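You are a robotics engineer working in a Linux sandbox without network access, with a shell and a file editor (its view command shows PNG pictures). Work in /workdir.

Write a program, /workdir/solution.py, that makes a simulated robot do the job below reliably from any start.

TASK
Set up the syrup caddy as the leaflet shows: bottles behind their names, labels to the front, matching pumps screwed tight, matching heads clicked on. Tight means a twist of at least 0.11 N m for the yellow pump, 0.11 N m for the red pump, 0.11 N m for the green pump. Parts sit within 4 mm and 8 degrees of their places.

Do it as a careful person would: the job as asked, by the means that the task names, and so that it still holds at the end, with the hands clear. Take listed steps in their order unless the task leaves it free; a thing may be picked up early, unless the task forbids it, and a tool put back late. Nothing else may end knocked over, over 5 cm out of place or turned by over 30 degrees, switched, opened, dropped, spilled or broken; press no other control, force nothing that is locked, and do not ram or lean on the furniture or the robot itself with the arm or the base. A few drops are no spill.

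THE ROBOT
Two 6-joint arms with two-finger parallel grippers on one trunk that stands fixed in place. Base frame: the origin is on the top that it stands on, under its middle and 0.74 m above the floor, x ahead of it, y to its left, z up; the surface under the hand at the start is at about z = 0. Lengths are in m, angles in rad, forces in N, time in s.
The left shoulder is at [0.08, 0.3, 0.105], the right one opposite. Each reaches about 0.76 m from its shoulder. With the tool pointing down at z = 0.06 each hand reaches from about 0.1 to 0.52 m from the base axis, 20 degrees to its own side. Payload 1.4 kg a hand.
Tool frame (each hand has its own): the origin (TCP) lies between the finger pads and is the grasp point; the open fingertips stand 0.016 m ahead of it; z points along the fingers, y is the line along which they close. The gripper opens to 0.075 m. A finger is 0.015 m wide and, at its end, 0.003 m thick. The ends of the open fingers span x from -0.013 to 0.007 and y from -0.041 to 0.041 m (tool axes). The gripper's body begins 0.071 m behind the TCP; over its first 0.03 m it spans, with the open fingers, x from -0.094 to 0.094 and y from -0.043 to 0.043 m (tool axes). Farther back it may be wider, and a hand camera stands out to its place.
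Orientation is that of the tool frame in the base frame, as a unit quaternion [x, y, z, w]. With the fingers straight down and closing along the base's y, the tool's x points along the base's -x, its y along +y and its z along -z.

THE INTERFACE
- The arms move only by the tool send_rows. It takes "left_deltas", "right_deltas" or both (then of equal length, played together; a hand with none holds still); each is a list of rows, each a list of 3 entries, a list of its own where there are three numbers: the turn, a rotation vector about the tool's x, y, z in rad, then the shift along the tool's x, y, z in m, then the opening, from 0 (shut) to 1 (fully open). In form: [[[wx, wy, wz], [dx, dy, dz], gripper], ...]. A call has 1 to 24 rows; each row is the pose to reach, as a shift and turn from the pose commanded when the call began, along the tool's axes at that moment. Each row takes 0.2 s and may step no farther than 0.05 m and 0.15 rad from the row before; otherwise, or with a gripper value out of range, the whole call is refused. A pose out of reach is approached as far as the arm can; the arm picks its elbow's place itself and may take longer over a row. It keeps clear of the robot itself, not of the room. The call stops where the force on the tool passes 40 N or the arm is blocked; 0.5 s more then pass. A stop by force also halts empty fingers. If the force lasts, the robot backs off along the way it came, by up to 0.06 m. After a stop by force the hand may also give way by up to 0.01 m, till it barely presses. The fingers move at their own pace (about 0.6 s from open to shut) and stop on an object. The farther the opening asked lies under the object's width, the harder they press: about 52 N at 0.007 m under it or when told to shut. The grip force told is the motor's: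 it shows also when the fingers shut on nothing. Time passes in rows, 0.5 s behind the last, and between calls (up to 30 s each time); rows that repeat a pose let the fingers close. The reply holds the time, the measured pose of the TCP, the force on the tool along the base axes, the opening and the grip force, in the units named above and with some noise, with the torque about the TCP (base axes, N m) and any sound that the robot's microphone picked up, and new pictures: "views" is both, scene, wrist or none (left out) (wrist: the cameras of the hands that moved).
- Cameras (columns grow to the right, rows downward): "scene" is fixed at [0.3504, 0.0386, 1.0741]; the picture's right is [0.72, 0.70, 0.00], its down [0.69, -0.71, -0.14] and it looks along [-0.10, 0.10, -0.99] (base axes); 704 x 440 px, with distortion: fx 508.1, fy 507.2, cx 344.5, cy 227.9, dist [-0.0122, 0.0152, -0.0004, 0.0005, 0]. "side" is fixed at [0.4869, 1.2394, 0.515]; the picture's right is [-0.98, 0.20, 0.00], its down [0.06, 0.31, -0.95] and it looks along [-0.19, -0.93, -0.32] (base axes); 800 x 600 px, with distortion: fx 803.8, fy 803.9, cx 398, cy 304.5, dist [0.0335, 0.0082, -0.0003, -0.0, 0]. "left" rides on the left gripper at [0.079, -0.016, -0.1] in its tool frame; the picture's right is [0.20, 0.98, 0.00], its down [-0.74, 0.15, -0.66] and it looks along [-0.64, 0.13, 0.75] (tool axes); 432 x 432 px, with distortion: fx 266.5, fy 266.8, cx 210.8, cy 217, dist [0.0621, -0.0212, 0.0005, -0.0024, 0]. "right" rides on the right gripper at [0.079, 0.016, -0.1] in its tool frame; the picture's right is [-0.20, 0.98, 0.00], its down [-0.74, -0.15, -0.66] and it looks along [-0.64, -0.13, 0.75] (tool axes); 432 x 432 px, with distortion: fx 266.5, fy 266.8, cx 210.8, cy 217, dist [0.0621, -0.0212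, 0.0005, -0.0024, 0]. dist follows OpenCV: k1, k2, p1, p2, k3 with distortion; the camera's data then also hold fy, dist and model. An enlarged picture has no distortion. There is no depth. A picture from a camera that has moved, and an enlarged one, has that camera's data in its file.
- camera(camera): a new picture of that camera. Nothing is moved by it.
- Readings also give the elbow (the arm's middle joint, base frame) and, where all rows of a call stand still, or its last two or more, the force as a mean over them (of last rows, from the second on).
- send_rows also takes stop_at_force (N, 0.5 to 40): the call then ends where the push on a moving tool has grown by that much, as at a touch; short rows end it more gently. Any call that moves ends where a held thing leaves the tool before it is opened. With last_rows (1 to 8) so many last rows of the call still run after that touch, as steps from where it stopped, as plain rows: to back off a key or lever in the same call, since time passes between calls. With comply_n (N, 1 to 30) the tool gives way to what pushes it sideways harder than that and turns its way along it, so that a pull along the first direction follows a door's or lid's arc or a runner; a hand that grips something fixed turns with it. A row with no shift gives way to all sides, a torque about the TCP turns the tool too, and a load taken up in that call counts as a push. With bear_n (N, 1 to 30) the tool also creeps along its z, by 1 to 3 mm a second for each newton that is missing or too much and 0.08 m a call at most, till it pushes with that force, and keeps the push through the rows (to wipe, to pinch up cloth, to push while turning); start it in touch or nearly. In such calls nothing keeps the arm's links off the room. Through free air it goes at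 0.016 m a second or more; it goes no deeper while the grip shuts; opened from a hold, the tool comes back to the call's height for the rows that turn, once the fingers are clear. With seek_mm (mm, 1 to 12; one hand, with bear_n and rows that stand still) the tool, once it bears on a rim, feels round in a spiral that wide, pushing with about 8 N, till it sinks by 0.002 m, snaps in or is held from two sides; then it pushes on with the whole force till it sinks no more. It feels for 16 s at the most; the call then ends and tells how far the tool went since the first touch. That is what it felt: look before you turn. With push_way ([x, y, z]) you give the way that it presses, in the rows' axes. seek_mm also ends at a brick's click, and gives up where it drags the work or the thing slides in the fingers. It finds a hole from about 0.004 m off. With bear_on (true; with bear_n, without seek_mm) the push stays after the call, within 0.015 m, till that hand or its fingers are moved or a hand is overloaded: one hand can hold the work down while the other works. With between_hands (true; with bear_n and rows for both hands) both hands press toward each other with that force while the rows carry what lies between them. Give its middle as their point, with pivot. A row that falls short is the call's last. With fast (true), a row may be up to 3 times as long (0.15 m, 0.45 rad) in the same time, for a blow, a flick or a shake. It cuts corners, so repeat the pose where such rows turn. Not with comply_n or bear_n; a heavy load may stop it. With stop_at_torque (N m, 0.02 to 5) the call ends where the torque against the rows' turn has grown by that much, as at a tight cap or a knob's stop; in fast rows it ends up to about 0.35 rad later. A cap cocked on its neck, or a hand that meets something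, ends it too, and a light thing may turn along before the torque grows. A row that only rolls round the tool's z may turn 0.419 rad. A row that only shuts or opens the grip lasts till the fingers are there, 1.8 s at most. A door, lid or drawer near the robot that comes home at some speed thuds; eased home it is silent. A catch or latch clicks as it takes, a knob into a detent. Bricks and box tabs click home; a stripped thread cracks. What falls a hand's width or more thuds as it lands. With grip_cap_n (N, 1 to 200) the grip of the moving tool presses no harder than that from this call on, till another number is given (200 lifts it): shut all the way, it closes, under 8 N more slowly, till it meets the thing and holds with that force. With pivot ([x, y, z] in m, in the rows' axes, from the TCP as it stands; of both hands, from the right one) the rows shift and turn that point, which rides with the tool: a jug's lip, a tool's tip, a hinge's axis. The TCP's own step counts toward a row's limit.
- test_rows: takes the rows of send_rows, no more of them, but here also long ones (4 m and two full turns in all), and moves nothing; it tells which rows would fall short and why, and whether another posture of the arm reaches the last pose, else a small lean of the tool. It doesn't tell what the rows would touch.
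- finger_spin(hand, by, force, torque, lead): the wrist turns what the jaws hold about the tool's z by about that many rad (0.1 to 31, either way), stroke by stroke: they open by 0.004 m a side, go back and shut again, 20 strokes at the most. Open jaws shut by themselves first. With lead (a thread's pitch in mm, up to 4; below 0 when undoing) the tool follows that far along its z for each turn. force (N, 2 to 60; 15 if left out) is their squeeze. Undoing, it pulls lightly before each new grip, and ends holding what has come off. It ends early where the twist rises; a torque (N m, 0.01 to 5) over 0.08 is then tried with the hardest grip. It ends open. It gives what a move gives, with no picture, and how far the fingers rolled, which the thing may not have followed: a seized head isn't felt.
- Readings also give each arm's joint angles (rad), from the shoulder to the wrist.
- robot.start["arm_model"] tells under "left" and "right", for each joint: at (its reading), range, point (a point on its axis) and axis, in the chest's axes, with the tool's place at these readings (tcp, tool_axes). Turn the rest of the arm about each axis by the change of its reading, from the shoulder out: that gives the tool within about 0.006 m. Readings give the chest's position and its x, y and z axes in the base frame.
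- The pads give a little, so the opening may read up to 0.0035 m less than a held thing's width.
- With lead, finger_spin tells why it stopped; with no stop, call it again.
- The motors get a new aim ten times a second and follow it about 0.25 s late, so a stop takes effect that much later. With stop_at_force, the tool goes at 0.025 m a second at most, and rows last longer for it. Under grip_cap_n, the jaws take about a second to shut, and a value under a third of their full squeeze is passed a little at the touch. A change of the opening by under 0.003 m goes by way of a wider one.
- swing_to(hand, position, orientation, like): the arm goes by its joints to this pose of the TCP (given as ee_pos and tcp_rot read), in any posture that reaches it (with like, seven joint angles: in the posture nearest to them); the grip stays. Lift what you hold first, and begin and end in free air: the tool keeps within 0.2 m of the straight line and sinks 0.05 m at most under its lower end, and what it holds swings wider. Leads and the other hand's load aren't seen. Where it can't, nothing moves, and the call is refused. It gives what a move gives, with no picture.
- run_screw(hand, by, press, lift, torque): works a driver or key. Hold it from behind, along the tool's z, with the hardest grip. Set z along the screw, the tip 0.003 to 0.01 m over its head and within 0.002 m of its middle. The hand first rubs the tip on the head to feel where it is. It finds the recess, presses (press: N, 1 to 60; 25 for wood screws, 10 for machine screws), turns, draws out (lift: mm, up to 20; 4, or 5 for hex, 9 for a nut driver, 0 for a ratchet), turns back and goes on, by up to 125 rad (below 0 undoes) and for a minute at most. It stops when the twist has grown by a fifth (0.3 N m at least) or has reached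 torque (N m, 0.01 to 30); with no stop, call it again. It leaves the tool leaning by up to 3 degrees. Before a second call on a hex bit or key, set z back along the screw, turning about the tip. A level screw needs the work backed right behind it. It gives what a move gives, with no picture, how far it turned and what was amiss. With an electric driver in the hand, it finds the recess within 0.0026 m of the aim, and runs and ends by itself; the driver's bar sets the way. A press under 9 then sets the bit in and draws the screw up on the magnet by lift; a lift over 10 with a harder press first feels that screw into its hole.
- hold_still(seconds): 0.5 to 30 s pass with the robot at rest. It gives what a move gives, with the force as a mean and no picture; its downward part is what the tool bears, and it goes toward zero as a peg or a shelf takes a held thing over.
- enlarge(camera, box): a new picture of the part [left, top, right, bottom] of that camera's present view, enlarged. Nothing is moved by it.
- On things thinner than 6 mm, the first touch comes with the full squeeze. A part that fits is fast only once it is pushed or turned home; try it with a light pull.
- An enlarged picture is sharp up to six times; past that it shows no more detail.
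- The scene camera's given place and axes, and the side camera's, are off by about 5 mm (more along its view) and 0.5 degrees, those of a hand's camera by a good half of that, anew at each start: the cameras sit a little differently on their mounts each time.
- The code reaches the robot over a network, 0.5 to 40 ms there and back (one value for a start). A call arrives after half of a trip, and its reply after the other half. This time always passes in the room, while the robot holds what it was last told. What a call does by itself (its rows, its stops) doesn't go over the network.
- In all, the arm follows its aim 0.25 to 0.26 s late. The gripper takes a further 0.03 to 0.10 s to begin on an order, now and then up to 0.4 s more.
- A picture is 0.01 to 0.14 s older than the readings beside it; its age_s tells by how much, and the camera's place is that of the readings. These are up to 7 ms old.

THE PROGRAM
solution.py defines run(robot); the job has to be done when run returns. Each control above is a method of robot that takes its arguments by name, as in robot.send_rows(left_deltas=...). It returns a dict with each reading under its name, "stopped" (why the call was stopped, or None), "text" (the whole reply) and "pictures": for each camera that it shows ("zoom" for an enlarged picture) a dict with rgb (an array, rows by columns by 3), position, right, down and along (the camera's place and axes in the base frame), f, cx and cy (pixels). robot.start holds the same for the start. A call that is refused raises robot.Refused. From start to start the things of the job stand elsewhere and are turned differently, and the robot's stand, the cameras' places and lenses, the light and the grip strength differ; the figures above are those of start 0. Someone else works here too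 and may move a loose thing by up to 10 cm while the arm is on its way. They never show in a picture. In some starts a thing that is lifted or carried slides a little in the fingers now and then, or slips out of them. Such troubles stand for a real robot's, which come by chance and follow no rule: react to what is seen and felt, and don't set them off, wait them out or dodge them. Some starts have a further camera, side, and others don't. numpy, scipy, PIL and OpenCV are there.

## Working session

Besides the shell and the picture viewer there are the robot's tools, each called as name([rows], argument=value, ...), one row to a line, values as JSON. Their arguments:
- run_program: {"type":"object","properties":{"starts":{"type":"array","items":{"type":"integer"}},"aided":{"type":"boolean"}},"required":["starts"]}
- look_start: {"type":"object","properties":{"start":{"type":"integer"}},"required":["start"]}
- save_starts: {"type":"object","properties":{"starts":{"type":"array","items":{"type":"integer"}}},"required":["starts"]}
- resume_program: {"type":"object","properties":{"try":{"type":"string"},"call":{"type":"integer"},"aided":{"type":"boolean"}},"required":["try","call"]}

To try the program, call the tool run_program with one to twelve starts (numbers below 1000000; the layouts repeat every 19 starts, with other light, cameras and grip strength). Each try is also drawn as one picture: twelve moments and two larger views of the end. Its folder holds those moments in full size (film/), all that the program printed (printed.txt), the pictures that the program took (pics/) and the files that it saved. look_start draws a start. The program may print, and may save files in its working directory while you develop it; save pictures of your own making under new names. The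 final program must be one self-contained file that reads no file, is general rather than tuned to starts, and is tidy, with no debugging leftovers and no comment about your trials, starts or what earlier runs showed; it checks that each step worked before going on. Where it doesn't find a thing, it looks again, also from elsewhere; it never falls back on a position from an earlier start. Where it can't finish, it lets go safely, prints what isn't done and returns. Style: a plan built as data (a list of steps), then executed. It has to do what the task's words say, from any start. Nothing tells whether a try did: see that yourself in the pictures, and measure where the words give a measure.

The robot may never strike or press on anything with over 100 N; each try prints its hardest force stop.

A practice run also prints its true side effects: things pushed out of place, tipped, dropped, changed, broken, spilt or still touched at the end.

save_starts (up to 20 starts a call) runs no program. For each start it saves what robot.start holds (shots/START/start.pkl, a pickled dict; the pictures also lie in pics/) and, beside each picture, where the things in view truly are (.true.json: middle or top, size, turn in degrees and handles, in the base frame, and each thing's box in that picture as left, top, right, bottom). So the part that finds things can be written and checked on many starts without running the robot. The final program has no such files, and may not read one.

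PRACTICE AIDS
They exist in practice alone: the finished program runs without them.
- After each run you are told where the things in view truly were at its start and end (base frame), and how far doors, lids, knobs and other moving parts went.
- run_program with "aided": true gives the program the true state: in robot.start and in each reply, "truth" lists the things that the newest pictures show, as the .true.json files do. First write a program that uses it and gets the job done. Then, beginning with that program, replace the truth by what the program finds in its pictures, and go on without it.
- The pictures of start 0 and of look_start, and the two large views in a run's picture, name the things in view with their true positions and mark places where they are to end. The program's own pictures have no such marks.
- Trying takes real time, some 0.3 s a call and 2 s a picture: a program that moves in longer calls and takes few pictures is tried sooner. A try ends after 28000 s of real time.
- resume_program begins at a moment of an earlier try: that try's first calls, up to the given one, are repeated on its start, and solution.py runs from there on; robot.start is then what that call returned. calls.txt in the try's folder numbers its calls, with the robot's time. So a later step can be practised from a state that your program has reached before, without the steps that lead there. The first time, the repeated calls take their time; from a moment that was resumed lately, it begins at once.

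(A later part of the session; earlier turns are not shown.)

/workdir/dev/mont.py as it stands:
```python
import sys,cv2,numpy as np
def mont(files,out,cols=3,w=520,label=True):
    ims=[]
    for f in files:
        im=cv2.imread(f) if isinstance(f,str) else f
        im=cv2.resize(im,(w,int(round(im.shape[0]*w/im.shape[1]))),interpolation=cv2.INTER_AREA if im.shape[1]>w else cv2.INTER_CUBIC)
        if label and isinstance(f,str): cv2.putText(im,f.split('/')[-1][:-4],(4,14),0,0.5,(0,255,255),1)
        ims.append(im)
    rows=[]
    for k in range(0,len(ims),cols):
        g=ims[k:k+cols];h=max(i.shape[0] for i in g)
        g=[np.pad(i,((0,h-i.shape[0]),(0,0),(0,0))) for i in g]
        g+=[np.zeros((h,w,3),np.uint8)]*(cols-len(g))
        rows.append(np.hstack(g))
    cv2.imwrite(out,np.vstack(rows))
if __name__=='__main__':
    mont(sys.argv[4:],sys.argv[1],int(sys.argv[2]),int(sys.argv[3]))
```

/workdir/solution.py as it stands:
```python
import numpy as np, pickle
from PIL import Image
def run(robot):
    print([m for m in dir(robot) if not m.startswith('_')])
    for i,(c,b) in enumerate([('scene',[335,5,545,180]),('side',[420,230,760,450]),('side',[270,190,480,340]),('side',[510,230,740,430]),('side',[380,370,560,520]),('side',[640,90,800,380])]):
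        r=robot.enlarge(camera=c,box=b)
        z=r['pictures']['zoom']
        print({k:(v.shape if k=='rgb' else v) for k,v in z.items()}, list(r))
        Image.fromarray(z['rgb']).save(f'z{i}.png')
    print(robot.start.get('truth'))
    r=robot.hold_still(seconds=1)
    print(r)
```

View /workdir/dev/m.png

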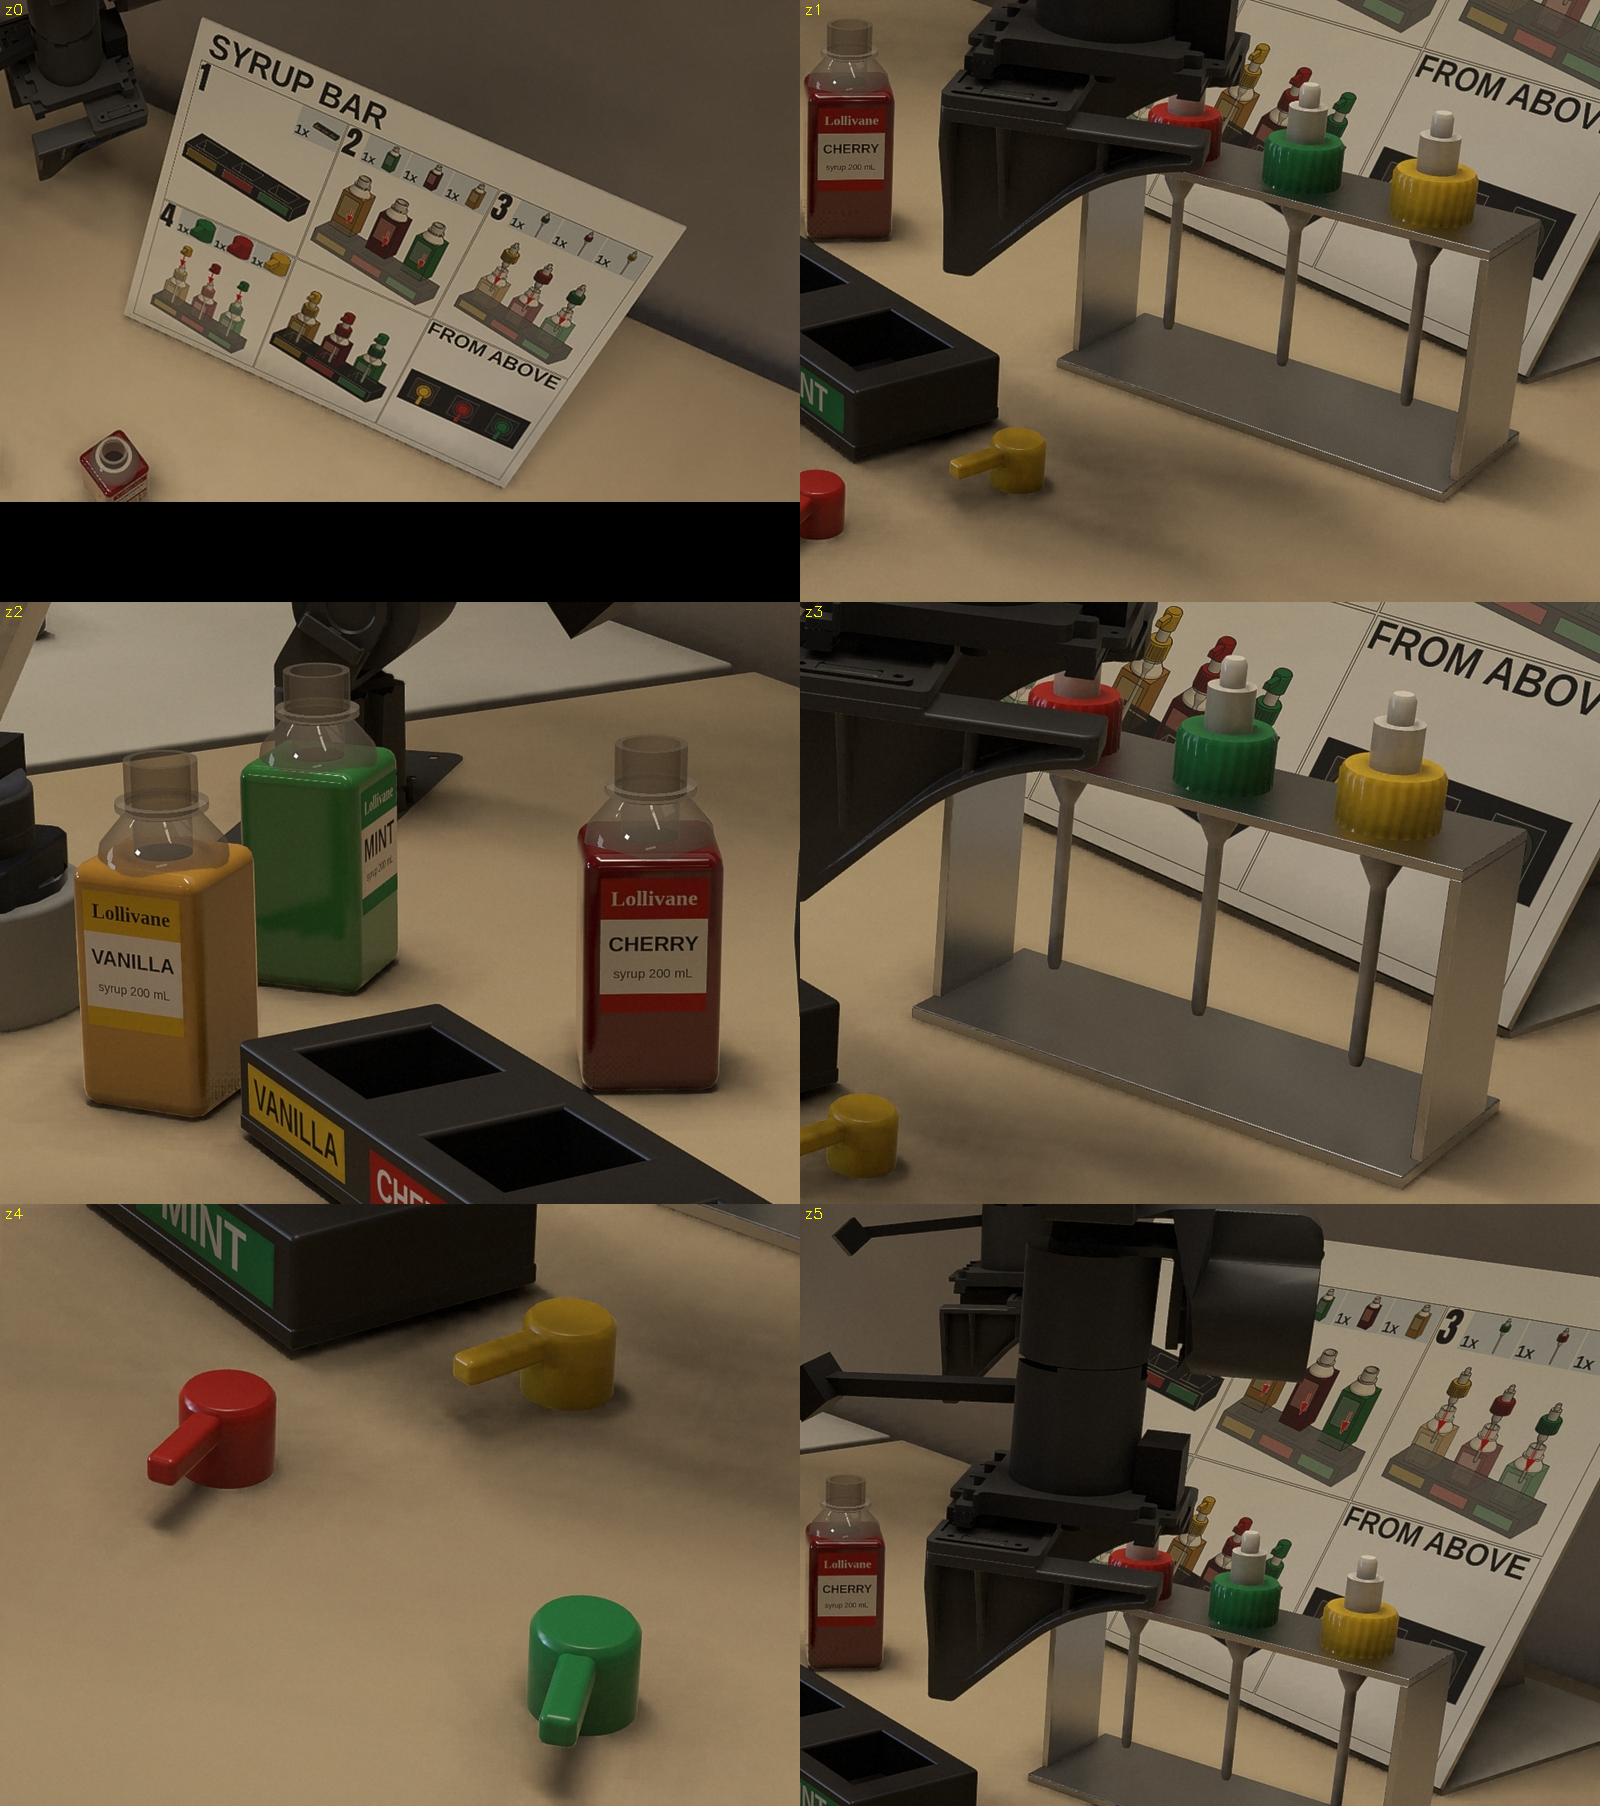

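View /workdir/runs/002_start1/film.png

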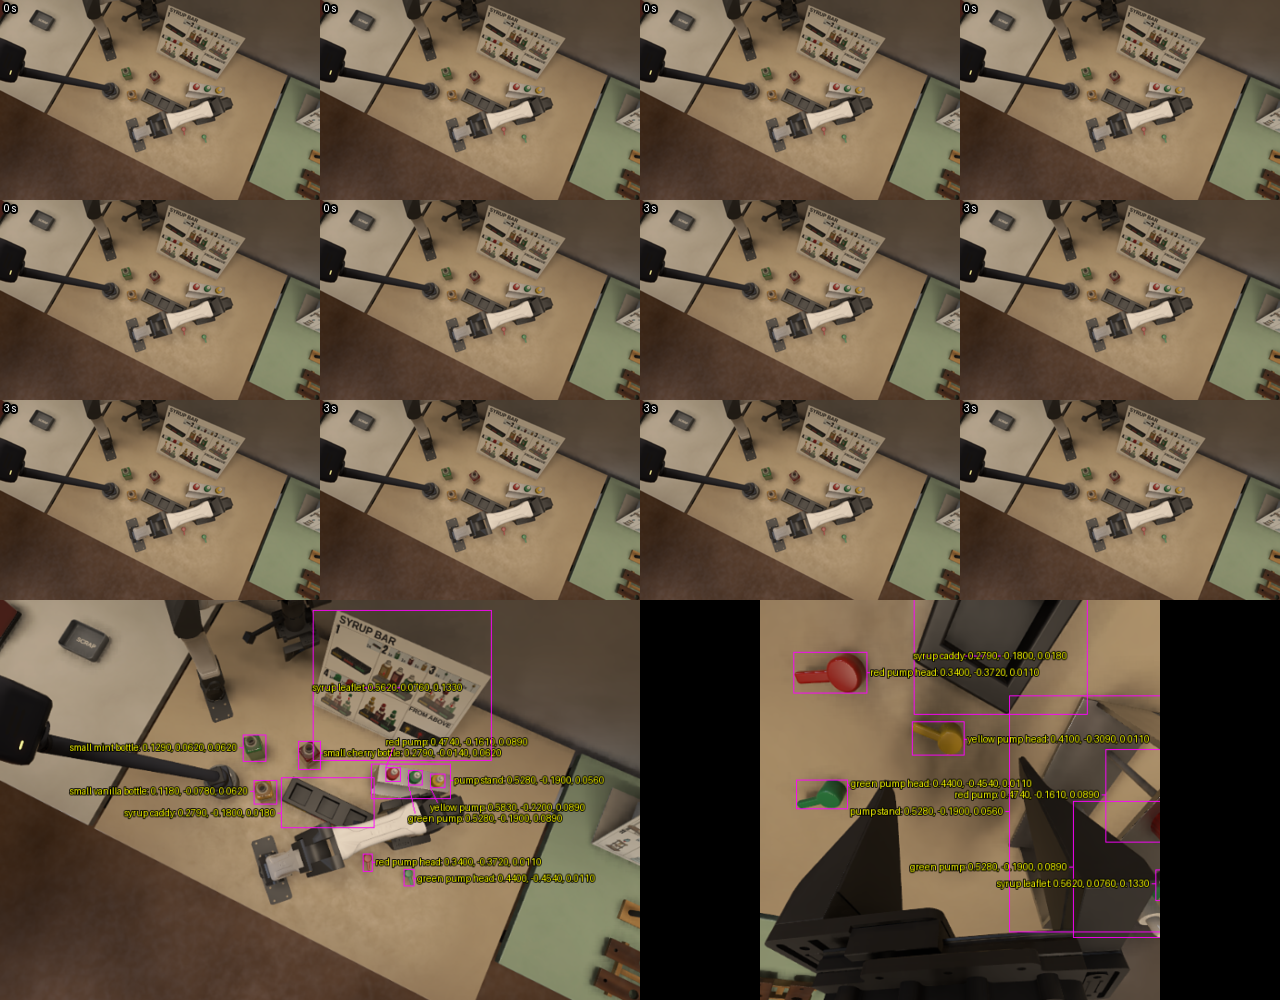

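```bash
cd /workdir; cat > dev/k0.py <<'E'
import pickle,numpy as np
from scipy.spatial.transform import Rotation as Ro
np.set_printoptions(precision=4,suppress=True,linewidth=160)
def zero(m,qz):
    P=np.array(m['point']);A=np.array(m['axis']);tcp=np.array(m['tcp']);T=np.array(m['tool_axes']).T
    for j in range(7):
        if j==2: continue
        R=Ro.from_rotvec(A[j]/np.linalg.norm(A[j])*(qz[j]-m['at'][j])).as_matrix()
        P[j+1:]=(P[j+1:]-P[j])@R.T+P[j];A[j+1:]=A[j+1:]@R.T;tcp=R@(tcp-P[j])+P[j];T=R@T
    return P,A,tcp,T
qz=[0,0,0,np.pi/2,np.pi/2,np.pi/2,0]
for side in('left','right'):
    L=[]
    for i in range(19):
        s=pickle.load(open(f'shots/{i}/start.pkl','rb'))
        P,A,t,T=zero(s['arm_model'][side],qz)
        L.append(np.vstack([P,A,t,T]))
    L=np.array(L);print(side);print(np.hstack([L.mean(0),L.std(0)]))
for i in range(19):
    s=pickle.load(open(f'shots/{i}/start.pkl','rb'))
    for side in('left','right'):
        p=s['pictures'][side];R=Ro.from_quat(s[side+'_tcp_rot']).as_matrix()
        if i<6: print(i,side,R.T@(p['position']-s[side+'_ee_pos']),R.T@p['along'],R.T@p['right'],p['f'],p['cx'],p['cy'],p['dist'])
    p=s['pictures']['side'];print('   side',p['position'],p['f'])
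E
python3 dev/k0.py
```

```text
left
[[ 0.06    0.3    -0.0409  0.      0.      0.    ]
 [ 0.08    0.3     0.      0.      0.      0.    ]
 [ 0.08    0.3     0.      0.      0.      0.    ]
 [ 0.08    0.3     0.264   0.      0.      0.    ]
 [ 0.325   0.3     0.324   0.      0.      0.    ]
 [ 0.3645  0.3     0.25    0.      0.      0.    ]
 [ 0.325   0.3     0.2147  0.      0.      0.    ]
 [ 0.      0.     -1.      0.      0.      0.    ]
 [ 0.      1.      0.      0.0001  0.      0.    ]
 [ 0.      0.      0.      0.      0.      0.    ]
 [ 0.      1.      0.      0.0001  0.      0.    ]
 [ 0.      1.      0.      0.0001  0.      0.    ]
 [ 1.     -0.      0.      0.      0.0001  0.0001]
 [-0.     -0.      1.      0.0001  0.0001  0.    ]
 [ 0.281   0.3     0.0837  0.      0.      0.    ]
 [-1.     -0.      0.      0.      0.0001  0.0001]
 [ 0.      1.      0.      0.0001  0.      0.0001]
 [-0.      0.     -1.      0.0001  0.0001  0.    ]]
right
[[ 0.06   -0.3    -0.0409  0.      0.      0.    ]
 [ 0.08   -0.3    -0.      0.      0.      0.    ]
 [ 0.08   -0.3    -0.      0.      0.      0.    ]
 [ 0.08   -0.3     0.264   0.      0.      0.    ]
 [ 0.325  -0.3     0.324   0.      0.      0.    ]
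 [ 0.3645 -0.3     0.25    0.      0.      0.    ]
 [ 0.325  -0.3     0.2147  0.      0.      0.    ]
 [ 0.      0.      1.      0.      0.      0.    ]
 [ 0.      1.      0.      0.0001  0.      0.    ]
 [ 0.      0.      0.      0.      0.      0.    ]
 [ 0.      1.      0.      0.0001  0.      0.    ]
 [ 0.      1.      0.      0.0001  0.      0.    ]
 [-1.      0.     -0.      0.      0.0001  0.0001]
 [ 0.     -0.     -1.      0.0001  0.0001  0.    ]
 [ 0.281  -0.3     0.0837  0.      0.      0.    ]
 [-1.      0.      0.      0.      0.0001  0.0001]
 [ 0.      1.     -0.      0.0001  0.      0.0001]
 [-0.     -0.     -1.      0.0001  0.0001  0.    ]]
0 left [ 0.0784 -0.0157 -0.1002] [-0.6432  0.1328  0.7541] [0.2029 0.9791 0.0007] 266.5 210.8 217.0 [ 0.0621 -0.0212  0.0005 -0.0024  0.    ]
0 right [ 0.0777  0.0158 -0.0999] [-0.6429 -0.1323  0.7544] [-0.2033  0.9791 -0.0015] 266.5 210.8 217.0 [ 0.0621 -0.0212  0.0005 -0.0024  0.    ]
   side [0.4869 1.2394 0.515 ] 803.8
1 left [ 0.0789 -0.0153 -0.1005] [-0.6428  0.1328  0.7544] [ 0.2019  0.9794 -0.0005] 266.5 210.8 217.0 [ 0.0621 -0.0212  0.0005 -0.0024  0.    ]
1 right [ 0.0775  0.016  -0.0994] [-0.6436 -0.1327  0.7538] [-0.2044  0.9789 -0.0022] 266.5 210.8 217.0 [ 0.0621 -0.0212  0.0005 -0.0024  0.    ]
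   side [ 0.5021 -1.0523  0.4051] 803.8
2 left [ 0.0792 -0.0163 -0.1004] [-0.6423  0.1327  0.7548] [0.2036 0.979  0.0012] 266.5 210.8 217.0 [ 0.0621 -0.0212  0.0005 -0.0024  0.    ]
2 right [ 0.0782  0.0174 -0.1001] [-0.6441 -0.135   0.753 ] [-0.2031  0.9792  0.0018] 266.5 210.8 217.0 [ 0.0621 -0.0212  0.0005 -0.0024  0.    ]
   side [0.8876 1.164  0.522 ] 803.8
3 left [ 0.0784 -0.0153 -0.1004] [-0.6417  0.1319  0.7556] [0.2027 0.9792 0.0012] 266.5 210.8 217.0 [ 0.0621 -0.0212  0.0005 -0.0024  0.    ]
3 right [ 0.0777  0.0154 -0.0996] [-0.6426 -0.1345  0.7543] [-0.2029  0.9792  0.0019] 266.5 210.8 217.0 [ 0.0621 -0.0212  0.0005 -0.0024  0.    ]
   side [-0.4968 -0.3185  0.3353] 803.8
4 left [ 0.0783 -0.0155 -0.1004] [-0.6424  0.1327  0.7548] [ 0.2018  0.9794 -0.0003] 266.5 210.8 217.0 [ 0.0621 -0.0212  0.0005 -0.0024  0.    ]
4 right [ 0.0775  0.0157 -0.0997] [-0.6433 -0.1332  0.7539] [-0.2037  0.979  -0.0009] 266.5 210.8 217.0 [ 0.0621 -0.0212  0.0005 -0.0024  0.    ]
   side [1.0157 1.585  0.646 ] 803.8
5 left [ 0.0797 -0.0171 -0.1001] [-0.643   0.1334  0.7541] [ 0.2026  0.9792 -0.0005] 266.5 210.8 217.0 [ 0.0621 -0.0212  0.0005 -0.0024  0.    ]
5 right [ 0.0791  0.0175 -0.0997] [-0.6418 -0.1317  0.7555] [-0.2037  0.9791 -0.0024] 266.5 210.8 217.0 [ 0.0621 -0.0212  0.0005 -0.0024  0.    ]
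   side [-0.8029 -0.3862  0.451 ] 803.8
   side [-0.611   0.0346  0.4758] 589.6
   side [0.5102 0.9677 0.4753] 803.8
   side [0.3482 0.9068 0.4115] 722.4
   side [0.3675 1.0051 0.4681] 803.8
   side [-0.9084  0.0562  0.6597] 803.8
   side [-1.4602 -0.761   1.0333] 803.8
   side [0.4272 1.6981 0.4446] 803.8
   side [-1.2012  0.1503  0.8002] 803.8
   side [-0.7767 -0.4726  0.423 ] 803.8
   side [0.9032 1.1225 0.3794] 803.8
   side [-0.8719 -0.2466  0.6091] 803.8
   side [-0.7877 -0.3056  0.7072] 803.8
   side [-0.8688 -0.178   0.6196] 803.8
```

save_starts(starts=[19,20,21,22,23,24,25,26,27,28,29,30,31,32,33,34,35,36,37,39])

```text
shots/19: start.pkl, pics/000_scene.true.json, pics/000_right.true.json, pics/000_left.true.json, pics/000_side.true.json
shots/20: start.pkl, pics/000_scene.true.json, pics/000_right.true.json, pics/000_left.true.json, pics/000_side.true.json
shots/21: start.pkl, pics/000_scene.true.json, pics/000_right.true.json, pics/000_left.true.json, pics/000_side.true.json
shots/22: start.pkl, pics/000_scene.true.json, pics/000_right.true.json, pics/000_left.true.json, pics/000_side.true.json
shots/23: start.pkl, pics/000_scene.true.json, pics/000_right.true.json, pics/000_left.true.json, pics/000_side.true.json
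shots/24: start.pkl, pics/000_scene.true.json, pics/000_right.true.json, pics/000_left.true.json, pics/000_side.true.json
shots/25: start.pkl, pics/000_scene.true.json, pics/000_right.true.json, pics/000_left.true.json, pics/000_side.true.json
shots/26: start.pkl, pics/000_scene.true.json, pics/000_right.true.json, pics/000_left.true.json, pics/000_side.true.json
shots/27: start.pkl, pics/000_scene.true.json, pics/000_right.true.json, pics/000_left.true.json, pics/000_side.true.json
shots/28: start.pkl, pics/000_scene.true.json, pics/000_right.true.json, pics/000_left.true.json, pics/000_side.true.json
shots/29: start.pkl, pics/000_scene.true.json, pics/000_right.true.json, pics/000_left.true.json, pics/000_side.true.json
shots/30: start.pkl, pics/000_scene.true.json, pics/000_right.true.json, pics/000_left.true.json, pics/000_side.true.json
shots/31: start.pkl, pics/000_scene.true.json, pics/000_right.true.json, pics/000_left.true.json, pics/000_side.true.json
shots/32: start.pkl, pics/000_scene.true.json, pics/000_right.true.json, pics/000_left.true.json, pics/000_side.true.json
shots/33: start.pkl, pics/000_scene.true.json, pics/000_right.true.json, pics/000_left.true.json, pics/000_side.true.json
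shots/34: start.pkl, pics/000_scene.true.json, pics/000_right.true.json, pics/000_left.true.json, pics/000_side.true.json
shots/35: start.pkl, pics/000_scene.true.json, pics/000_right.true.json, pics/000_left.true.json, pics/000_side.true.json
shots/36: start.pkl, pics/000_scene.true.json, pics/000_right.true.json, pics/000_left.true.json, pics/000_side.true.json
shots/37: start.pkl, pics/000_scene.true.json, pics/000_right.true.json, pics/000_left.true.json, pics/000_side.true.json
shots/39: start.pkl, pics/000_scene.true.json, pics/000_right.true.json, pics/000_left.true.json, pics/000_side.true.json
```

```bash
cd /workdir; cat > dev/sum2.py <<'E'
import json,pickle,numpy as np,cv2,sys
sys.path.insert(0,'dev')
from mont import mont
ims=[]
for i in [19,20,21,22,23,24,25,26,27,28,29,30,31,32,33,34,35,36,37,39]:
    s=pickle.load(open(f'shots/{i}/start.pkl','rb'))
    t=json.load(open(f'shots/{i}/pics/000_scene.true.json'))
    p=s['pictures']
    print(i,p['scene']['position'],p['scene']['f'],p['left']['f'],p['left']['cx'],p['side']['position'],[(th['centre'][:2],th['yaw']) for th in t['things'] if 'caddy' in th['name'] or 'mint' in th['name']])
    ims.append(p['scene']['rgb'][:,:,::-1].copy())
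mont(ims,'dev/m.png',4,400)
E
python3 dev/sum2.py
```

```text
19 [ 0.1298 -0.0996  1.0508] 405.6 266.5 210.8 [-1.4089 -0.384   1.4324] [([0.497, 0.243], -151.0), ([0.279, 0.11], -135.0)]
20 [ 0.1114 -0.5158  1.4053] 583.1 266.5 210.8 [ 0.5161 -1.4097  0.4297] [([0.129, 0.062], 86.0), ([0.279, -0.18], -45.0)]
21 [0.202  0.3373 1.0539] 404.0 266.5 210.8 [-0.8153 -0.4205  0.3862] [([0.541, 0.237], 51.0), ([0.315, 0.145], -135.0)]
22 [0.426  0.2191 1.443 ] 596.5 266.5 210.8 [-0.8648 -0.2321  0.5961] [([0.535, 0.275], -151.0), ([0.315, 0.216], -135.0)]
23 [0.3518 0.1149 1.4509] 596.5 266.5 210.8 [-0.4743 -0.2641  0.4962] [([0.506, 0.288], -85.0), ([0.315, 0.216], -135.0)]
24 [0.1655 0.324  1.0796] 418.3 266.5 210.8 [0.2659 1.0638 0.4794] [([0.553, 0.309], 52.0), ([0.315, 0.216], -135.0)]
25 [-0.0294  0.2522  1.0715] 522.6 266.5 210.8 [-2.446  -0.1674  0.715 ] [([0.473, 0.304], 44.0), ([0.279, 0.251], -135.0)]
26 [0.2018 0.3586 1.0807] 481.7 266.5 210.8 [-1.3473  0.2477  0.4973] [([0.487, 0.075], -134.0), ([0.315, 0.145], -135.0)]
27 [-0.1807  0.1819  1.2945] 596.5 266.5 210.8 [-0.4271 -0.3266  0.4248] [([0.503, 0.131], -98.0), ([0.244, 0.145], -135.0)]
28 [0.6022 0.3149 1.0233] 491.6 266.5 210.8 [-1.1355 -0.3     0.8443] [([0.524, 0.338], -87.0), ([0.315, 0.216], -135.0)]
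29 [-0.0386  0.0904  1.0584] 474.4 266.5 210.8 [-1.2407 -0.2716  0.7923] [([0.541, 0.256], -138.0), ([0.315, 0.145], -135.0)]
30 [-0.0891  0.4428  1.3231] 596.5 266.5 210.8 [-1.5696 -0.7132  0.8246] [([0.558, 0.165], -98.0), ([0.315, 0.145], -135.0)]
31 [-0.0071  0.0629  0.9771] 418.0 266.5 210.8 [0.2264 1.3058 0.3937] [([0.559, 0.165], -134.0), ([0.315, 0.145], -135.0)]
32 [0.6042 0.3313 1.4111] 596.5 266.5 210.8 [-0.4982 -0.1038  0.5456] [([0.495, 0.395], -120.0), ([0.315, 0.216], -135.0)]
33 [-0.0837  0.4124  1.3317] 596.5 266.5 210.8 [-0.3751 -0.4124  0.4425] [([0.503, 0.195], -78.0), ([0.35, 0.18], -135.0)]
34 [0.1175 0.3687 1.066 ] 410.4 266.5 210.8 [-1.227  -0.6348  0.7412] [([0.538, 0.132], -34.0), ([0.279, 0.11], -135.0)]
35 [0.0404 0.5623 1.3698] 596.5 266.5 210.8 [-0.4742 -0.2676  0.5481] [([0.496, 0.276], 38.0), ([0.279, 0.18], -135.0)]
36 [0.3477 0.2334 1.4607] 596.5 266.5 210.8 [-0.6048  0.0331  0.4442] [([0.584, 0.257], -100.0), ([0.315, 0.216], -135.0)]
37 [0.2649 0.2618 1.1116] 469.4 266.5 210.8 [-0.4474 -0.2977  0.5118] [([0.569, 0.209], 179.0), ([0.315, 0.216], -135.0)]
39 [ 0.1304 -0.4375  1.0623] 422.4 266.5 210.8 [ 0.8882 -1.619   0.7989] [([0.129, 0.062], 86.0), ([0.279, -0.18], -45.0)]
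```

View /workdir/dev/m.png

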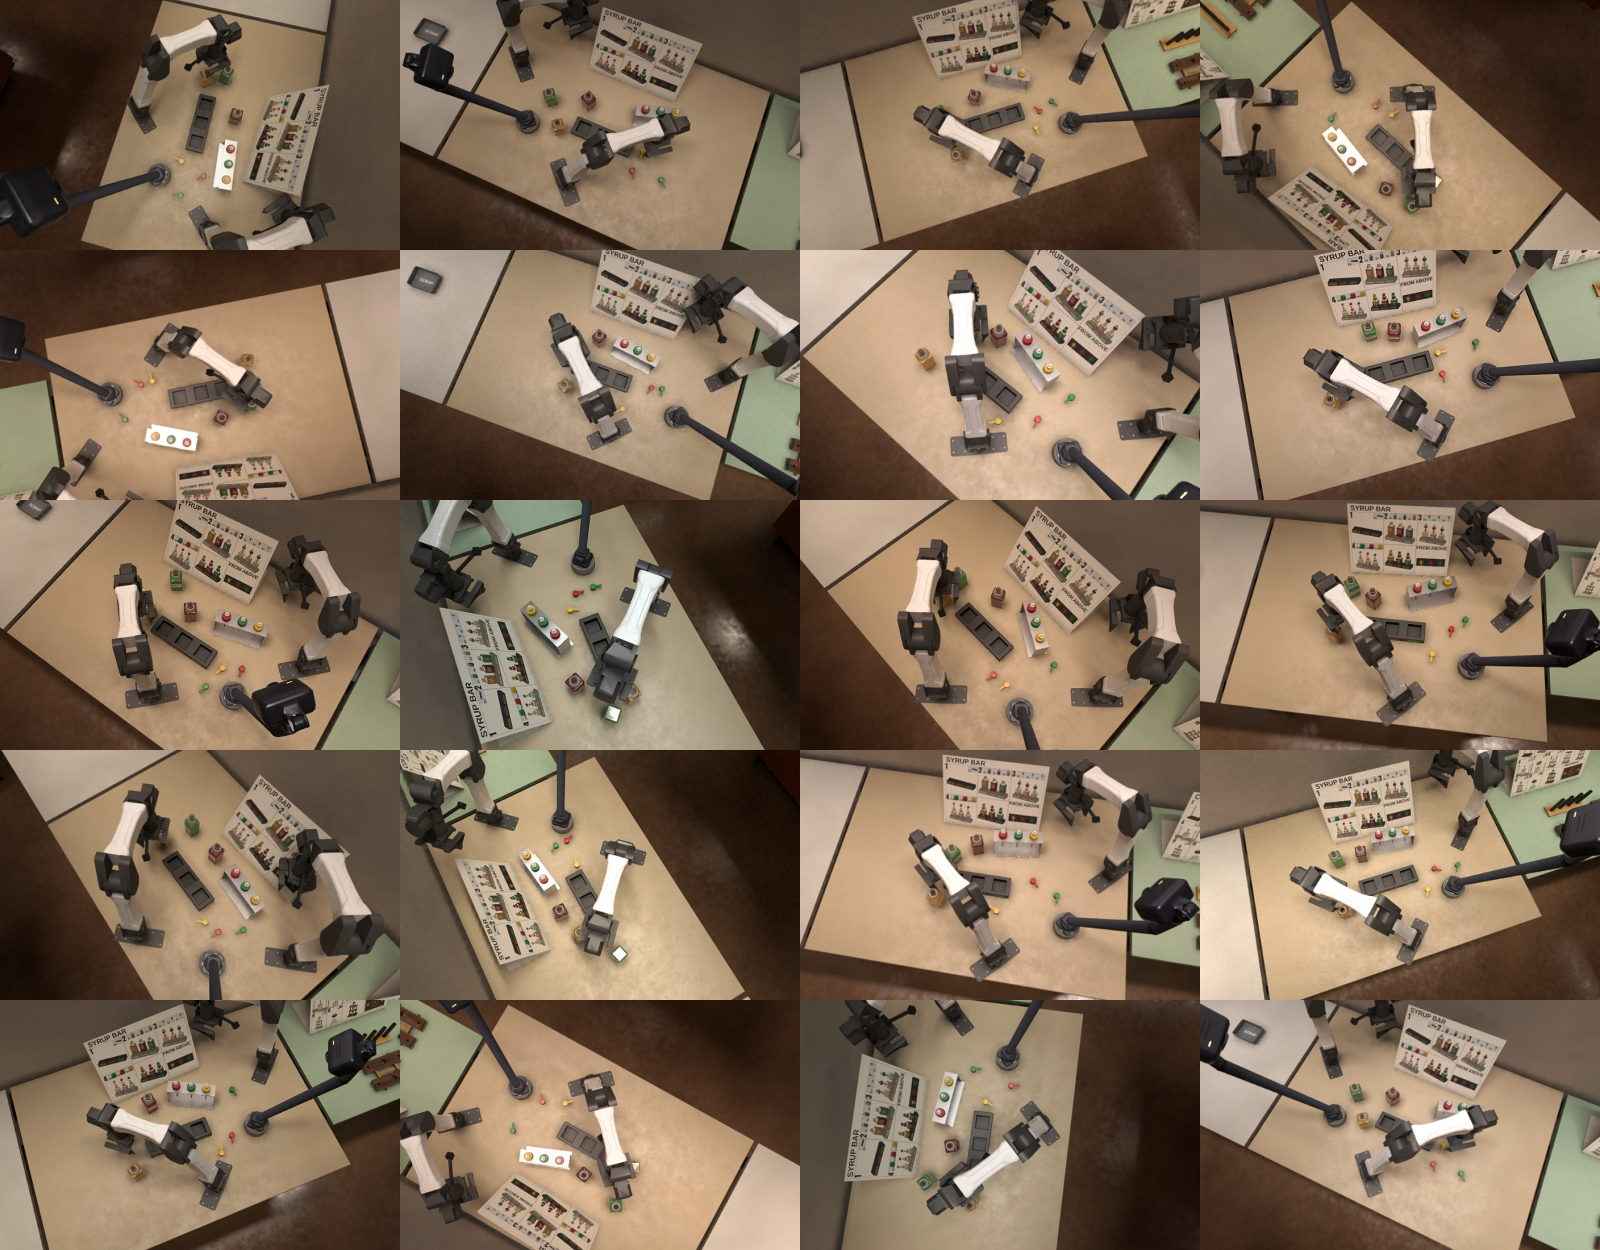

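```bash
cd /workdir; cat > dev/kin.py <<'E'
import numpy as np
from scipy.spatial.transform import Rotation
DOWN=np.diag([-1.,1.,-1.])
BASE={'left':np.array([0.06,0.3,0.105]),'right':np.array([0.06,-0.3,0.105])}
LO=np.array([-2.58,-1.535,0.035,-1.535,-1.535,-2.059]);HI=np.array([2.58,2.059,3.054,1.5359,1.535,2.059])
def rot(axis,a):
    a=np.asarray(a,float);c,s=np.cos(a),np.sin(a);R=np.zeros(a.shape+(3,3));i,j=(axis+1)%3,(axis+2)%3
    R[...,axis,axis]=1;R[...,i,i]=c;R[...,j,j]=c;R[...,i,j]=-s;R[...,j,i]=s
    return R
def pose(R,p):
    R=np.asarray(R);T=np.zeros(np.broadcast_shapes(R.shape[:-2],np.shape(p)[:-1])+(4,4));T[...,:3,:3]=R;T[...,:3,3]=p;T[...,3,3]=1;return T
def frames(hand,q):
    q=np.asarray(q,float)
    F=[pose(rot(2,q[...,0]),BASE[hand])]
    for ax,a,off in((1,q[...,1],(0.02,0,0)),(1,q[...,2]-np.pi/2,(0,0,0.264)),(1,q[...,3]-np.pi/2,(0.245,0,0.06)),(0,q[...,4],(0,0,-0.074)),(2,q[...,5],(0,0,0))):
        F.append(F[-1]@pose(rot(ax,a),np.array(off)))
    F.append(F[-1]@pose(DOWN,np.array([-0.044,0,-0.1663])))
    return F
def fk(hand,q): return frames(hand,q)[-1]
def ik(hand,T):
    R=T[...,:3,:3];W=T[...,:3,3]-R@np.array([0.044,0,0.1663])-BASE[hand]
    yaw=np.arctan2(W[...,1],W[...,0])
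    M=rot(2,-yaw)@R@DOWN
    r5=np.arcsin(np.clip(-M[...,1,2],-1,1));phi=np.arctan2(M[...,0,2],M[...,2,2]);r6=np.arctan2(M[...,1,0],M[...,1,1])
    x=np.hypot(W[...,0],W[...,1])-0.02+0.074*np.sin(phi);z=W[...,2]+0.074*np.cos(phi)
    l1,l2=0.264,np.hypot(0.245,0.06)
    with np.errstate(invalid='ignore'):
        e=np.arccos((x*x+z*z-l1*l1-l2*l2)/(2*l1*l2))
    q2=np.arctan2(x,z)-np.arctan2(l2*np.sin(e),l1+l2*np.cos(e))
    q3=e+np.arctan2(0.06,0.245)
    return np.stack([yaw,q2,q3,phi+np.pi-q2-q3,r5,r6],-1)
def slack(q): return np.nan_to_num(np.minimum(q-LO,HI-q).min(-1),nan=-9)
def joints(hand,r):
    a=r[hand+'_joint angles'];s=1 if hand=='left' else -1
    return np.array([-s*a[0],a[1],a[3],a[4],s*(a[5]-np.pi/2),s*a[6]])
def read(hand,r): return pose(Rotation.from_quat(r[hand+'_tcp_rot']).as_matrix(),np.array(r[hand+'_ee_pos']))
def tool(p,yaw,tilt=0.):
    return pose(rot(2,yaw)@rot(1,-np.asarray(tilt))@DOWN,np.asarray(p,float))
def diff(A,B):
    return np.r_[(B[:3,3]-A[:3,3])*1000,np.degrees(Rotation.from_matrix(B[:3,:3]@A[:3,:3].T).as_rotvec())]
E
cat > dev/log.py <<'E'
import pickle,numpy as np
np.set_printoptions(precision=2,suppress=True,linewidth=170)
class Log:
    def __init__(s,robot): s.r=robot;s.L=[('start',{},s.strip(robot.start))];s.Refused=robot.Refused;s.start=robot.start;s.n=0;s.tag=None
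    def strip(s,r):
        import cv2
        r=dict(r)
        r['pictures']={c:{k:(cv2.imencode('.png',v)[1].tobytes() if k=='rgb' else v) for k,v in p.items()} for c,p in r.get('pictures',{}).items()}
        return r
    def __getattr__(s,n):
        def f(**k):
            r=getattr(s.r,n)(**k);s.L.append((n,dict(k,tag=s.tag),s.strip(r)));return r
        return f
    def save(s): pickle.dump(s.L,open('log.pkl','wb'))
def load(run):
    import cv2,glob
    L=pickle.load(open(glob.glob(f'/workdir/runs/{run}*/log.pkl')[0],'rb'))
    for n,k,r in L:
        for p in r['pictures'].values(): p['rgb']=cv2.imdecode(np.frombuffer(p['rgb'],np.uint8),1)
    return L
E
cat > dev/e1.py <<'E'
class Arm:
    def __init__(s,R,hand): s.R=R;s.h=hand;s.cmd=read(hand,R.start);s.g=1.;s.r=R.start
    def rows(s,Ts,**k):
        out=[]
        for T in Ts:
            D=np.linalg.inv(s.cmd)@T
            out.append([Rotation.from_matrix(D[:3,:3]).as_rotvec().tolist(),D[:3,3].tolist(),s.g])
        s.r=s.R.send_rows(**{s.h+'_deltas':out},**k);s.cmd=Ts[-1]
        return s.r
    def line(s,T,step=0.03,hold=1,**k):
        d=diff(s.cmd,T);n=int(max(np.linalg.norm(d[:3])/1000/step,np.radians(np.linalg.norm(d[3:]))/0.12))+1
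        Ts=[pose(Rotation.from_rotvec(np.radians(d[3:])*i/n).as_matrix()@s.cmd[:3,:3],s.cmd[:3,3]+d[:3]/1000*i/n) for i in range(1,n+1)]+[T]*hold
        for i in range(0,len(Ts),24): s.rows(Ts[i:i+24],**(k if i+24>=len(Ts) else {}))
        return s.r
    def swing(s,T):
        s.r=s.R.swing_to(hand=s.h,position=T[:3,3].tolist(),orientation=Rotation.from_matrix(T[:3,:3]).as_quat().tolist());s.cmd=T;return s.r
    def rep(s,t=''):
        print(t,'t',s.r['t'],'err',diff(s.cmd,read(s.h,s.r)),'dq',np.degrees(joints(s.h,s.r)-ik(s.h,s.cmd)),'F',s.r[s.h+'_force'],s.r['stopped'] or '')
E
cat > dev/x1.py <<'E'
def run(robot):
    R=Log(robot);A=Arm(R,'left')
    cad=[t for t in robot.start['truth'] if 'caddy' in t['name']][0];c=np.array(cad['centre'])
    try:
        for i in range(2): A.line(A.cmd,hold=0);A.rep('zero')
        T=A.cmd.copy();T[2,3]+=0.03;A.line(T);A.rep('up');print(A.r['text'])
        A.line(tool([0.33,0.27,0.2],0,0.25));A.rep('up')
        A.swing(tool([0.28,0.22,0.2],-0.3,0.2));A.rep('swing');print(A.r['text'])
        rng=np.random.default_rng(0);n=0
        az=np.arctan2(c[1]-0.3,c[0]-0.06)
        while n<22:
            yaw=az+rng.uniform(-1.5,1.5);tilt=rng.uniform(-0.2,0.5)
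            z=rng.uniform(0.14,0.27)
            T=tool([0,0,z],yaw,tilt)
            cam=T[:3,:3]@np.array([0.079,-0.016,-0.1])+T[:3,3];d=T[:3,:3]@np.array([-0.35,0.07,0.93])
            hit=cam+d*(0.03-cam[2])/d[2]
            T[:2,3]+=c[:2]-hit[:2]+rng.uniform(-0.02,0.02,2)
            q=ik('left',T)
            if slack(q)<0.04 or cam[2]<0.22 or z<0.17 and np.hypot(*(T[:2,3]-c[:2]))>0.06: continue
            n+=1
            A.line(T,views='wrist');A.rep(str(np.degrees(q)))
            if n%4==0: R.enlarge(camera='left',box=[108,0,324,216])
        print('small steps')
        T=tool([c[0]-0.02,c[1]+0.02,0.14],az,0);A.line(T);A.rep()
        for ax in range(3):
            for st in [1]*6+[-1]*8:
                T=A.cmd.copy();T[:3,3]+=st*0.001*T[:3,ax];A.line(T,hold=0);print(ax,st,(T[:3,:3].T@(read('left',A.r)[:3,3]-c))*1000,end=' ');A.rep()
        for i in range(3):
            A.r=R.hold_still(seconds=1);A.rep('hold')
    finally: R.save()
E
cat dev/kin.py dev/log.py dev/e1.py dev/x1.py > solution.py; python3 - <<'E'
import sys,pickle;sys.path.insert(0,'dev')
from kin import *
np.set_printoptions(precision=2,suppress=True,linewidth=170)
for i in range(4):
    s=pickle.load(open(f'shots/{i}/start.pkl','rb'))
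    for h in('left','right'):
        print(diff(fk(h,joints(h,s)),read(h,s)),ik(h,read(h,s))-joints(h,s))
for tilt in (0,5,10,15,20,30,45):
    print(tilt,[ (r,max([z for z in np.arange(0,0.5,0.005) if slack(ik('left',tool([0.06+r,0.3,z],0,np.radians(tilt))))>0]+[-1]).__round__(3)) for r in (0.15,0.2,0.25,0.3,0.35,0.4,0.45,0.5,0.55)].__repr__().replace('np.float64',''))
E
```

```text
[ 0.1   0.09  0.33  0.04 -0.09 -0.  ] [-0. -0. -0. -0.  0.  0.]
[-0.3  -0.11 -0.13 -0.11  0.05 -0.  ] [ 0. -0.  0. -0. -0. -0.]
[ 0.29 -0.09 -0.06  0.04 -0.03 -0.  ] [-0.  0. -0. -0.  0.  0.]
[ 0.28  0.25 -0.08 -0.04  0.03  0.12] [ 0.  0. -0.  0. -0.  0.]
[-0.3   0.08 -0.07  0.04 -0.03 -0.  ] [-0. -0.  0. -0.  0.  0.]
[-0.02 -0.31 -0.07  0.08 -0.03  0.  ] [-0. -0.  0. -0.  0.  0.]
[-0.06 -0.1  -0.14  0.03 -0.03 -0.06] [-0. -0.  0. -0.  0. -0.]
[-0.07  0.28 -0.16  0.06  0.03 -0.  ] [ 0.  0.  0. -0.  0. -0.]
0 [(0.15, (0.165)), (0.2, (0.175)), (0.25, (0.175)), (0.3, (0.165)), (0.35, (0.145)), (0.4, (0.11)), (0.45, (0.05)), (0.5, -1), (0.55, -1)]
5 [(0.15, (0.18)), (0.2, (0.195)), (0.25, (0.195)), (0.3, (0.19)), (0.35, (0.17)), (0.4, (0.14)), (0.45, (0.09)), (0.5, -1), (0.55, -1)]
10 [(0.15, (0.195)), (0.2, (0.21)), (0.25, (0.215)), (0.3, (0.21)), (0.35, (0.195)), (0.4, (0.17)), (0.45, (0.125)), (0.5, (0.045)), (0.55, -1)]
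15 [(0.15, (0.21)), (0.2, (0.23)), (0.25, (0.235)), (0.3, (0.235)), (0.35, (0.22)), (0.4, (0.2)), (0.45, (0.16)), (0.5, (0.095)), (0.55, -1)]
20 [(0.15, (0.225)), (0.2, (0.245)), (0.25, (0.255)), (0.3, (0.255)), (0.35, (0.25)), (0.4, (0.225)), (0.45, (0.19)), (0.5, (0.135)), (0.55, (0.025))]
30 [(0.15, (0.265)), (0.2, (0.29)), (0.25, (0.3)), (0.3, (0.305)), (0.35, (0.3)), (0.4, (0.28)), (0.45, (0.25)), (0.5, (0.2)), (0.55, (0.13))]
45 [(0.15, (0.33)), (0.2, (0.36)), (0.25, (0.37)), (0.3, (0.375)), (0.35, (0.37)), (0.4, (0.355)), (0.45, (0.33)), (0.5, (0.29)), (0.55, (0.24))]
```

run_program(starts=[0], aided=true)

```text
start 0: the program ran to its end; ended at 97 s after 78 calls; force stops 0; side effects: none; picture: runs/005_start0/film.png
truly, at the start (base frame, m): small vanilla bottle middle [0.407, 0.279, 0.062], turned 78.0 degrees; small cherry bottle middle [0.424, 0.051, 0.062], turned -137.0 degrees; small mint bottle middle [0.497, 0.243, 0.062], turned -151.0 degrees; yellow pump middle [0.232, -0.161, 0.089], turned -130.0 degrees; yellow pump head middle [0.109, 0.015, 0.011], turned -149.0 degrees; red pump middle [0.312, -0.066, 0.089], turned -130.0 degrees; red pump head middle [0.156, -0.101, 0.011], turned -93.0 degrees; green pump middle [0.272, -0.113, 0.089], turned -130.0 degrees; green pump head middle [0.027, -0.116, 0.011], turned -126.0 degrees; syrup caddy middle [0.279, 0.11, 0.018], turned -135.0 degrees; pump stand middle [0.272, -0.113, 0.056], turned -130.0 degrees; syrup leaflet middle [0.524, -0.146, 0.133], turned -141.0 degrees
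truly, at the end (base frame, m): small vanilla bottle middle [0.407, 0.279, 0.062], turned 78.0 degrees; small cherry bottle middle [0.424, 0.051, 0.062], turned -137.0 degrees; small mint bottle middle [0.497, 0.243, 0.062], turned -151.0 degrees; yellow pump middle [0.232, -0.161, 0.089], turned -130.0 degrees; yellow pump head middle [0.109, 0.015, 0.011], turned -149.0 degrees; red pump middle [0.312, -0.066, 0.089], turned -130.0 degrees; red pump head middle [0.156, -0.101, 0.011], turned -93.0 degrees; green pump middle [0.272, -0.113, 0.089], turned -130.0 degrees; green pump head middle [0.027, -0.116, 0.011], turned -126.0 degrees; syrup caddy middle [0.279, 0.11, 0.018], turned -135.0 degrees; pump stand middle [0.272, -0.113, 0.056], turned -130.0 degrees; syrup leaflet middle [0.524, -0.146, 0.133], turned -141.0 degrees
3] F [-0.6, 0.2, -0.6] 
1 -1 [  27.07    2.06 -122.4 ]  t 82.6 err [ 0.7   2.12  0.4   0.13 -0.29  0.09] dq [ 0.26 -0.3   0.27 -0.07  0.3  -0.29] F [-0.9, 1.3, -0.7] 
2 1 [  26.92    2.19 -122.4 ]  t 83.3 err [ 0.9   2.12  1.4   0.13 -0.29  0.09] dq [ 0.32 -0.29  0.03  0.16  0.3  -0.29] F [-0.4, 1.2, 0.4] 
2 1 [  26.74    1.82 -122.3 ]  t 84.0 err [ 0.8   1.72  2.3   0.09 -0.4   0.09] dq [ 0.26 -0.28 -0.21  0.28  0.3  -0.17] F [0.4, 1.3, -0.3] 
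2 1 [  26.31    1.79 -121.8 ]  t 84.8 err [ 1.1   1.42  2.8   0.09 -0.4   0.09] dq [ 0.26 -0.27 -0.33  0.33  0.3  -0.11] F [0.6, 0.8, 0.3] 
2 1 [  26.45    1.95 -120.8 ]  t 85.5 err [ 1.1   1.62  2.8   0.09 -0.4   0.09] dq [ 0.26 -0.26 -0.28  0.33  0.3  -0.17] F [-0.4, -0.2, 1.3] 
2 1 [  26.44    2.09 -119.5 ]  t 86.2 err [ 1.2   1.72  2.5   0.09 -0.4   0.09] dq [ 0.26 -0.25 -0.35  0.28  0.3  -0.17] F [-0.5, -0.7, 1.0] 
2 1 [  25.25    1.79 -119.2 ]  t 86.9 err [ 1.9   0.72  3.2  -0.09 -0.58  0.09] dq [ 0.26 -0.24 -0.58  0.33  0.3  -0.17] F [-0.2, 0.8, 0.7] 
2 -1 [  25.39    1.8  -119.2 ]  t 87.7 err [ 1.8   0.82  2.2  -0.09 -0.58  0.09] dq [ 0.26 -0.25 -0.35  0.1   0.3  -0.17] F [-0.5, 0.0, 0.4] 
2 -1 [  25.53    1.81 -119.3 ]  t 88.4 err [ 1.7   0.92  1.3  -0.05 -0.47  0.09] dq [ 0.26 -0.26 -0.11 -0.12  0.3  -0.17] F [-0.6, 1.1, 0.5] 
2 -1 [  25.67    1.82 -119.3 ]  t 89.1 err [ 1.6   1.02  0.3  -0.05 -0.47  0.09] dq [ 0.26 -0.27  0.13 -0.3   0.3  -0.17] F [0.3, 1.0, 0.0] 
2 -1 [  26.59    1.96 -119.4 ]  t 89.8 err [ 1.    1.72 -0.6   0.09 -0.4   0.09] dq [ 0.26 -0.28  0.37 -0.3   0.3  -0.17] F [-1.9, 1.3, -1.2] 
2 -1 [  27.24    1.79 -120.5 ]  t 90.5 err [ 0.4   2.02 -0.5   0.13 -0.29  0.09] dq [ 0.26 -0.29  0.43 -0.24  0.3  -0.17] F [-1.3, 1.2, -0.5] 
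2 -1 [  27.16    1.85 -121.1 ]  t 91.2 err [ 0.5   2.02 -0.9   0.13 -0.29  0.09] dq [ 0.26 -0.3   0.56 -0.35  0.3  -0.17] F [-1.4, 0.8, -1.8] 
2 -1 [  27.37    1.94 -122.7 ]  t 92.0 err [ 0.4   2.22 -0.3   0.13 -0.29  0.09] dq [ 0.26 -0.31  0.29 -0.18  0.18 -0.17] F [-0.7, 0.5, -1.3] 
2 -1 [  27.3     1.86 -122.7 ]  t 92.7 err [ 0.4   2.12 -1.3   0.03 -0.25  0.09] dq [ 0.26 -0.33  0.53 -0.41  0.18 -0.17] F [-0.5, 1.0, -0.2] 
hold t 94.2 err [ 0.5   2.02 -1.2   0.03 -0.25  0.09] dq [ 0.26 -0.21  0.53 -0.41  0.18 -0.17] F [-1.7, 0.7, -1.5] 
hold t 95.7 err [ 0.5   2.02 -1.2   0.03 -0.25  0.09] dq [ 0.26 -0.21  0.53 -0.41  0.18 -0.17] F [0.3, 0.9, 0.3] 
hold t 97.2 err [ 0.2   2.12 -0.8   0.07 -0.15 -0.02] dq [ 0.15 -0.21  0.47 -0.24  0.18 -0.17] F [-0.7, 1.0, -0.8]
```

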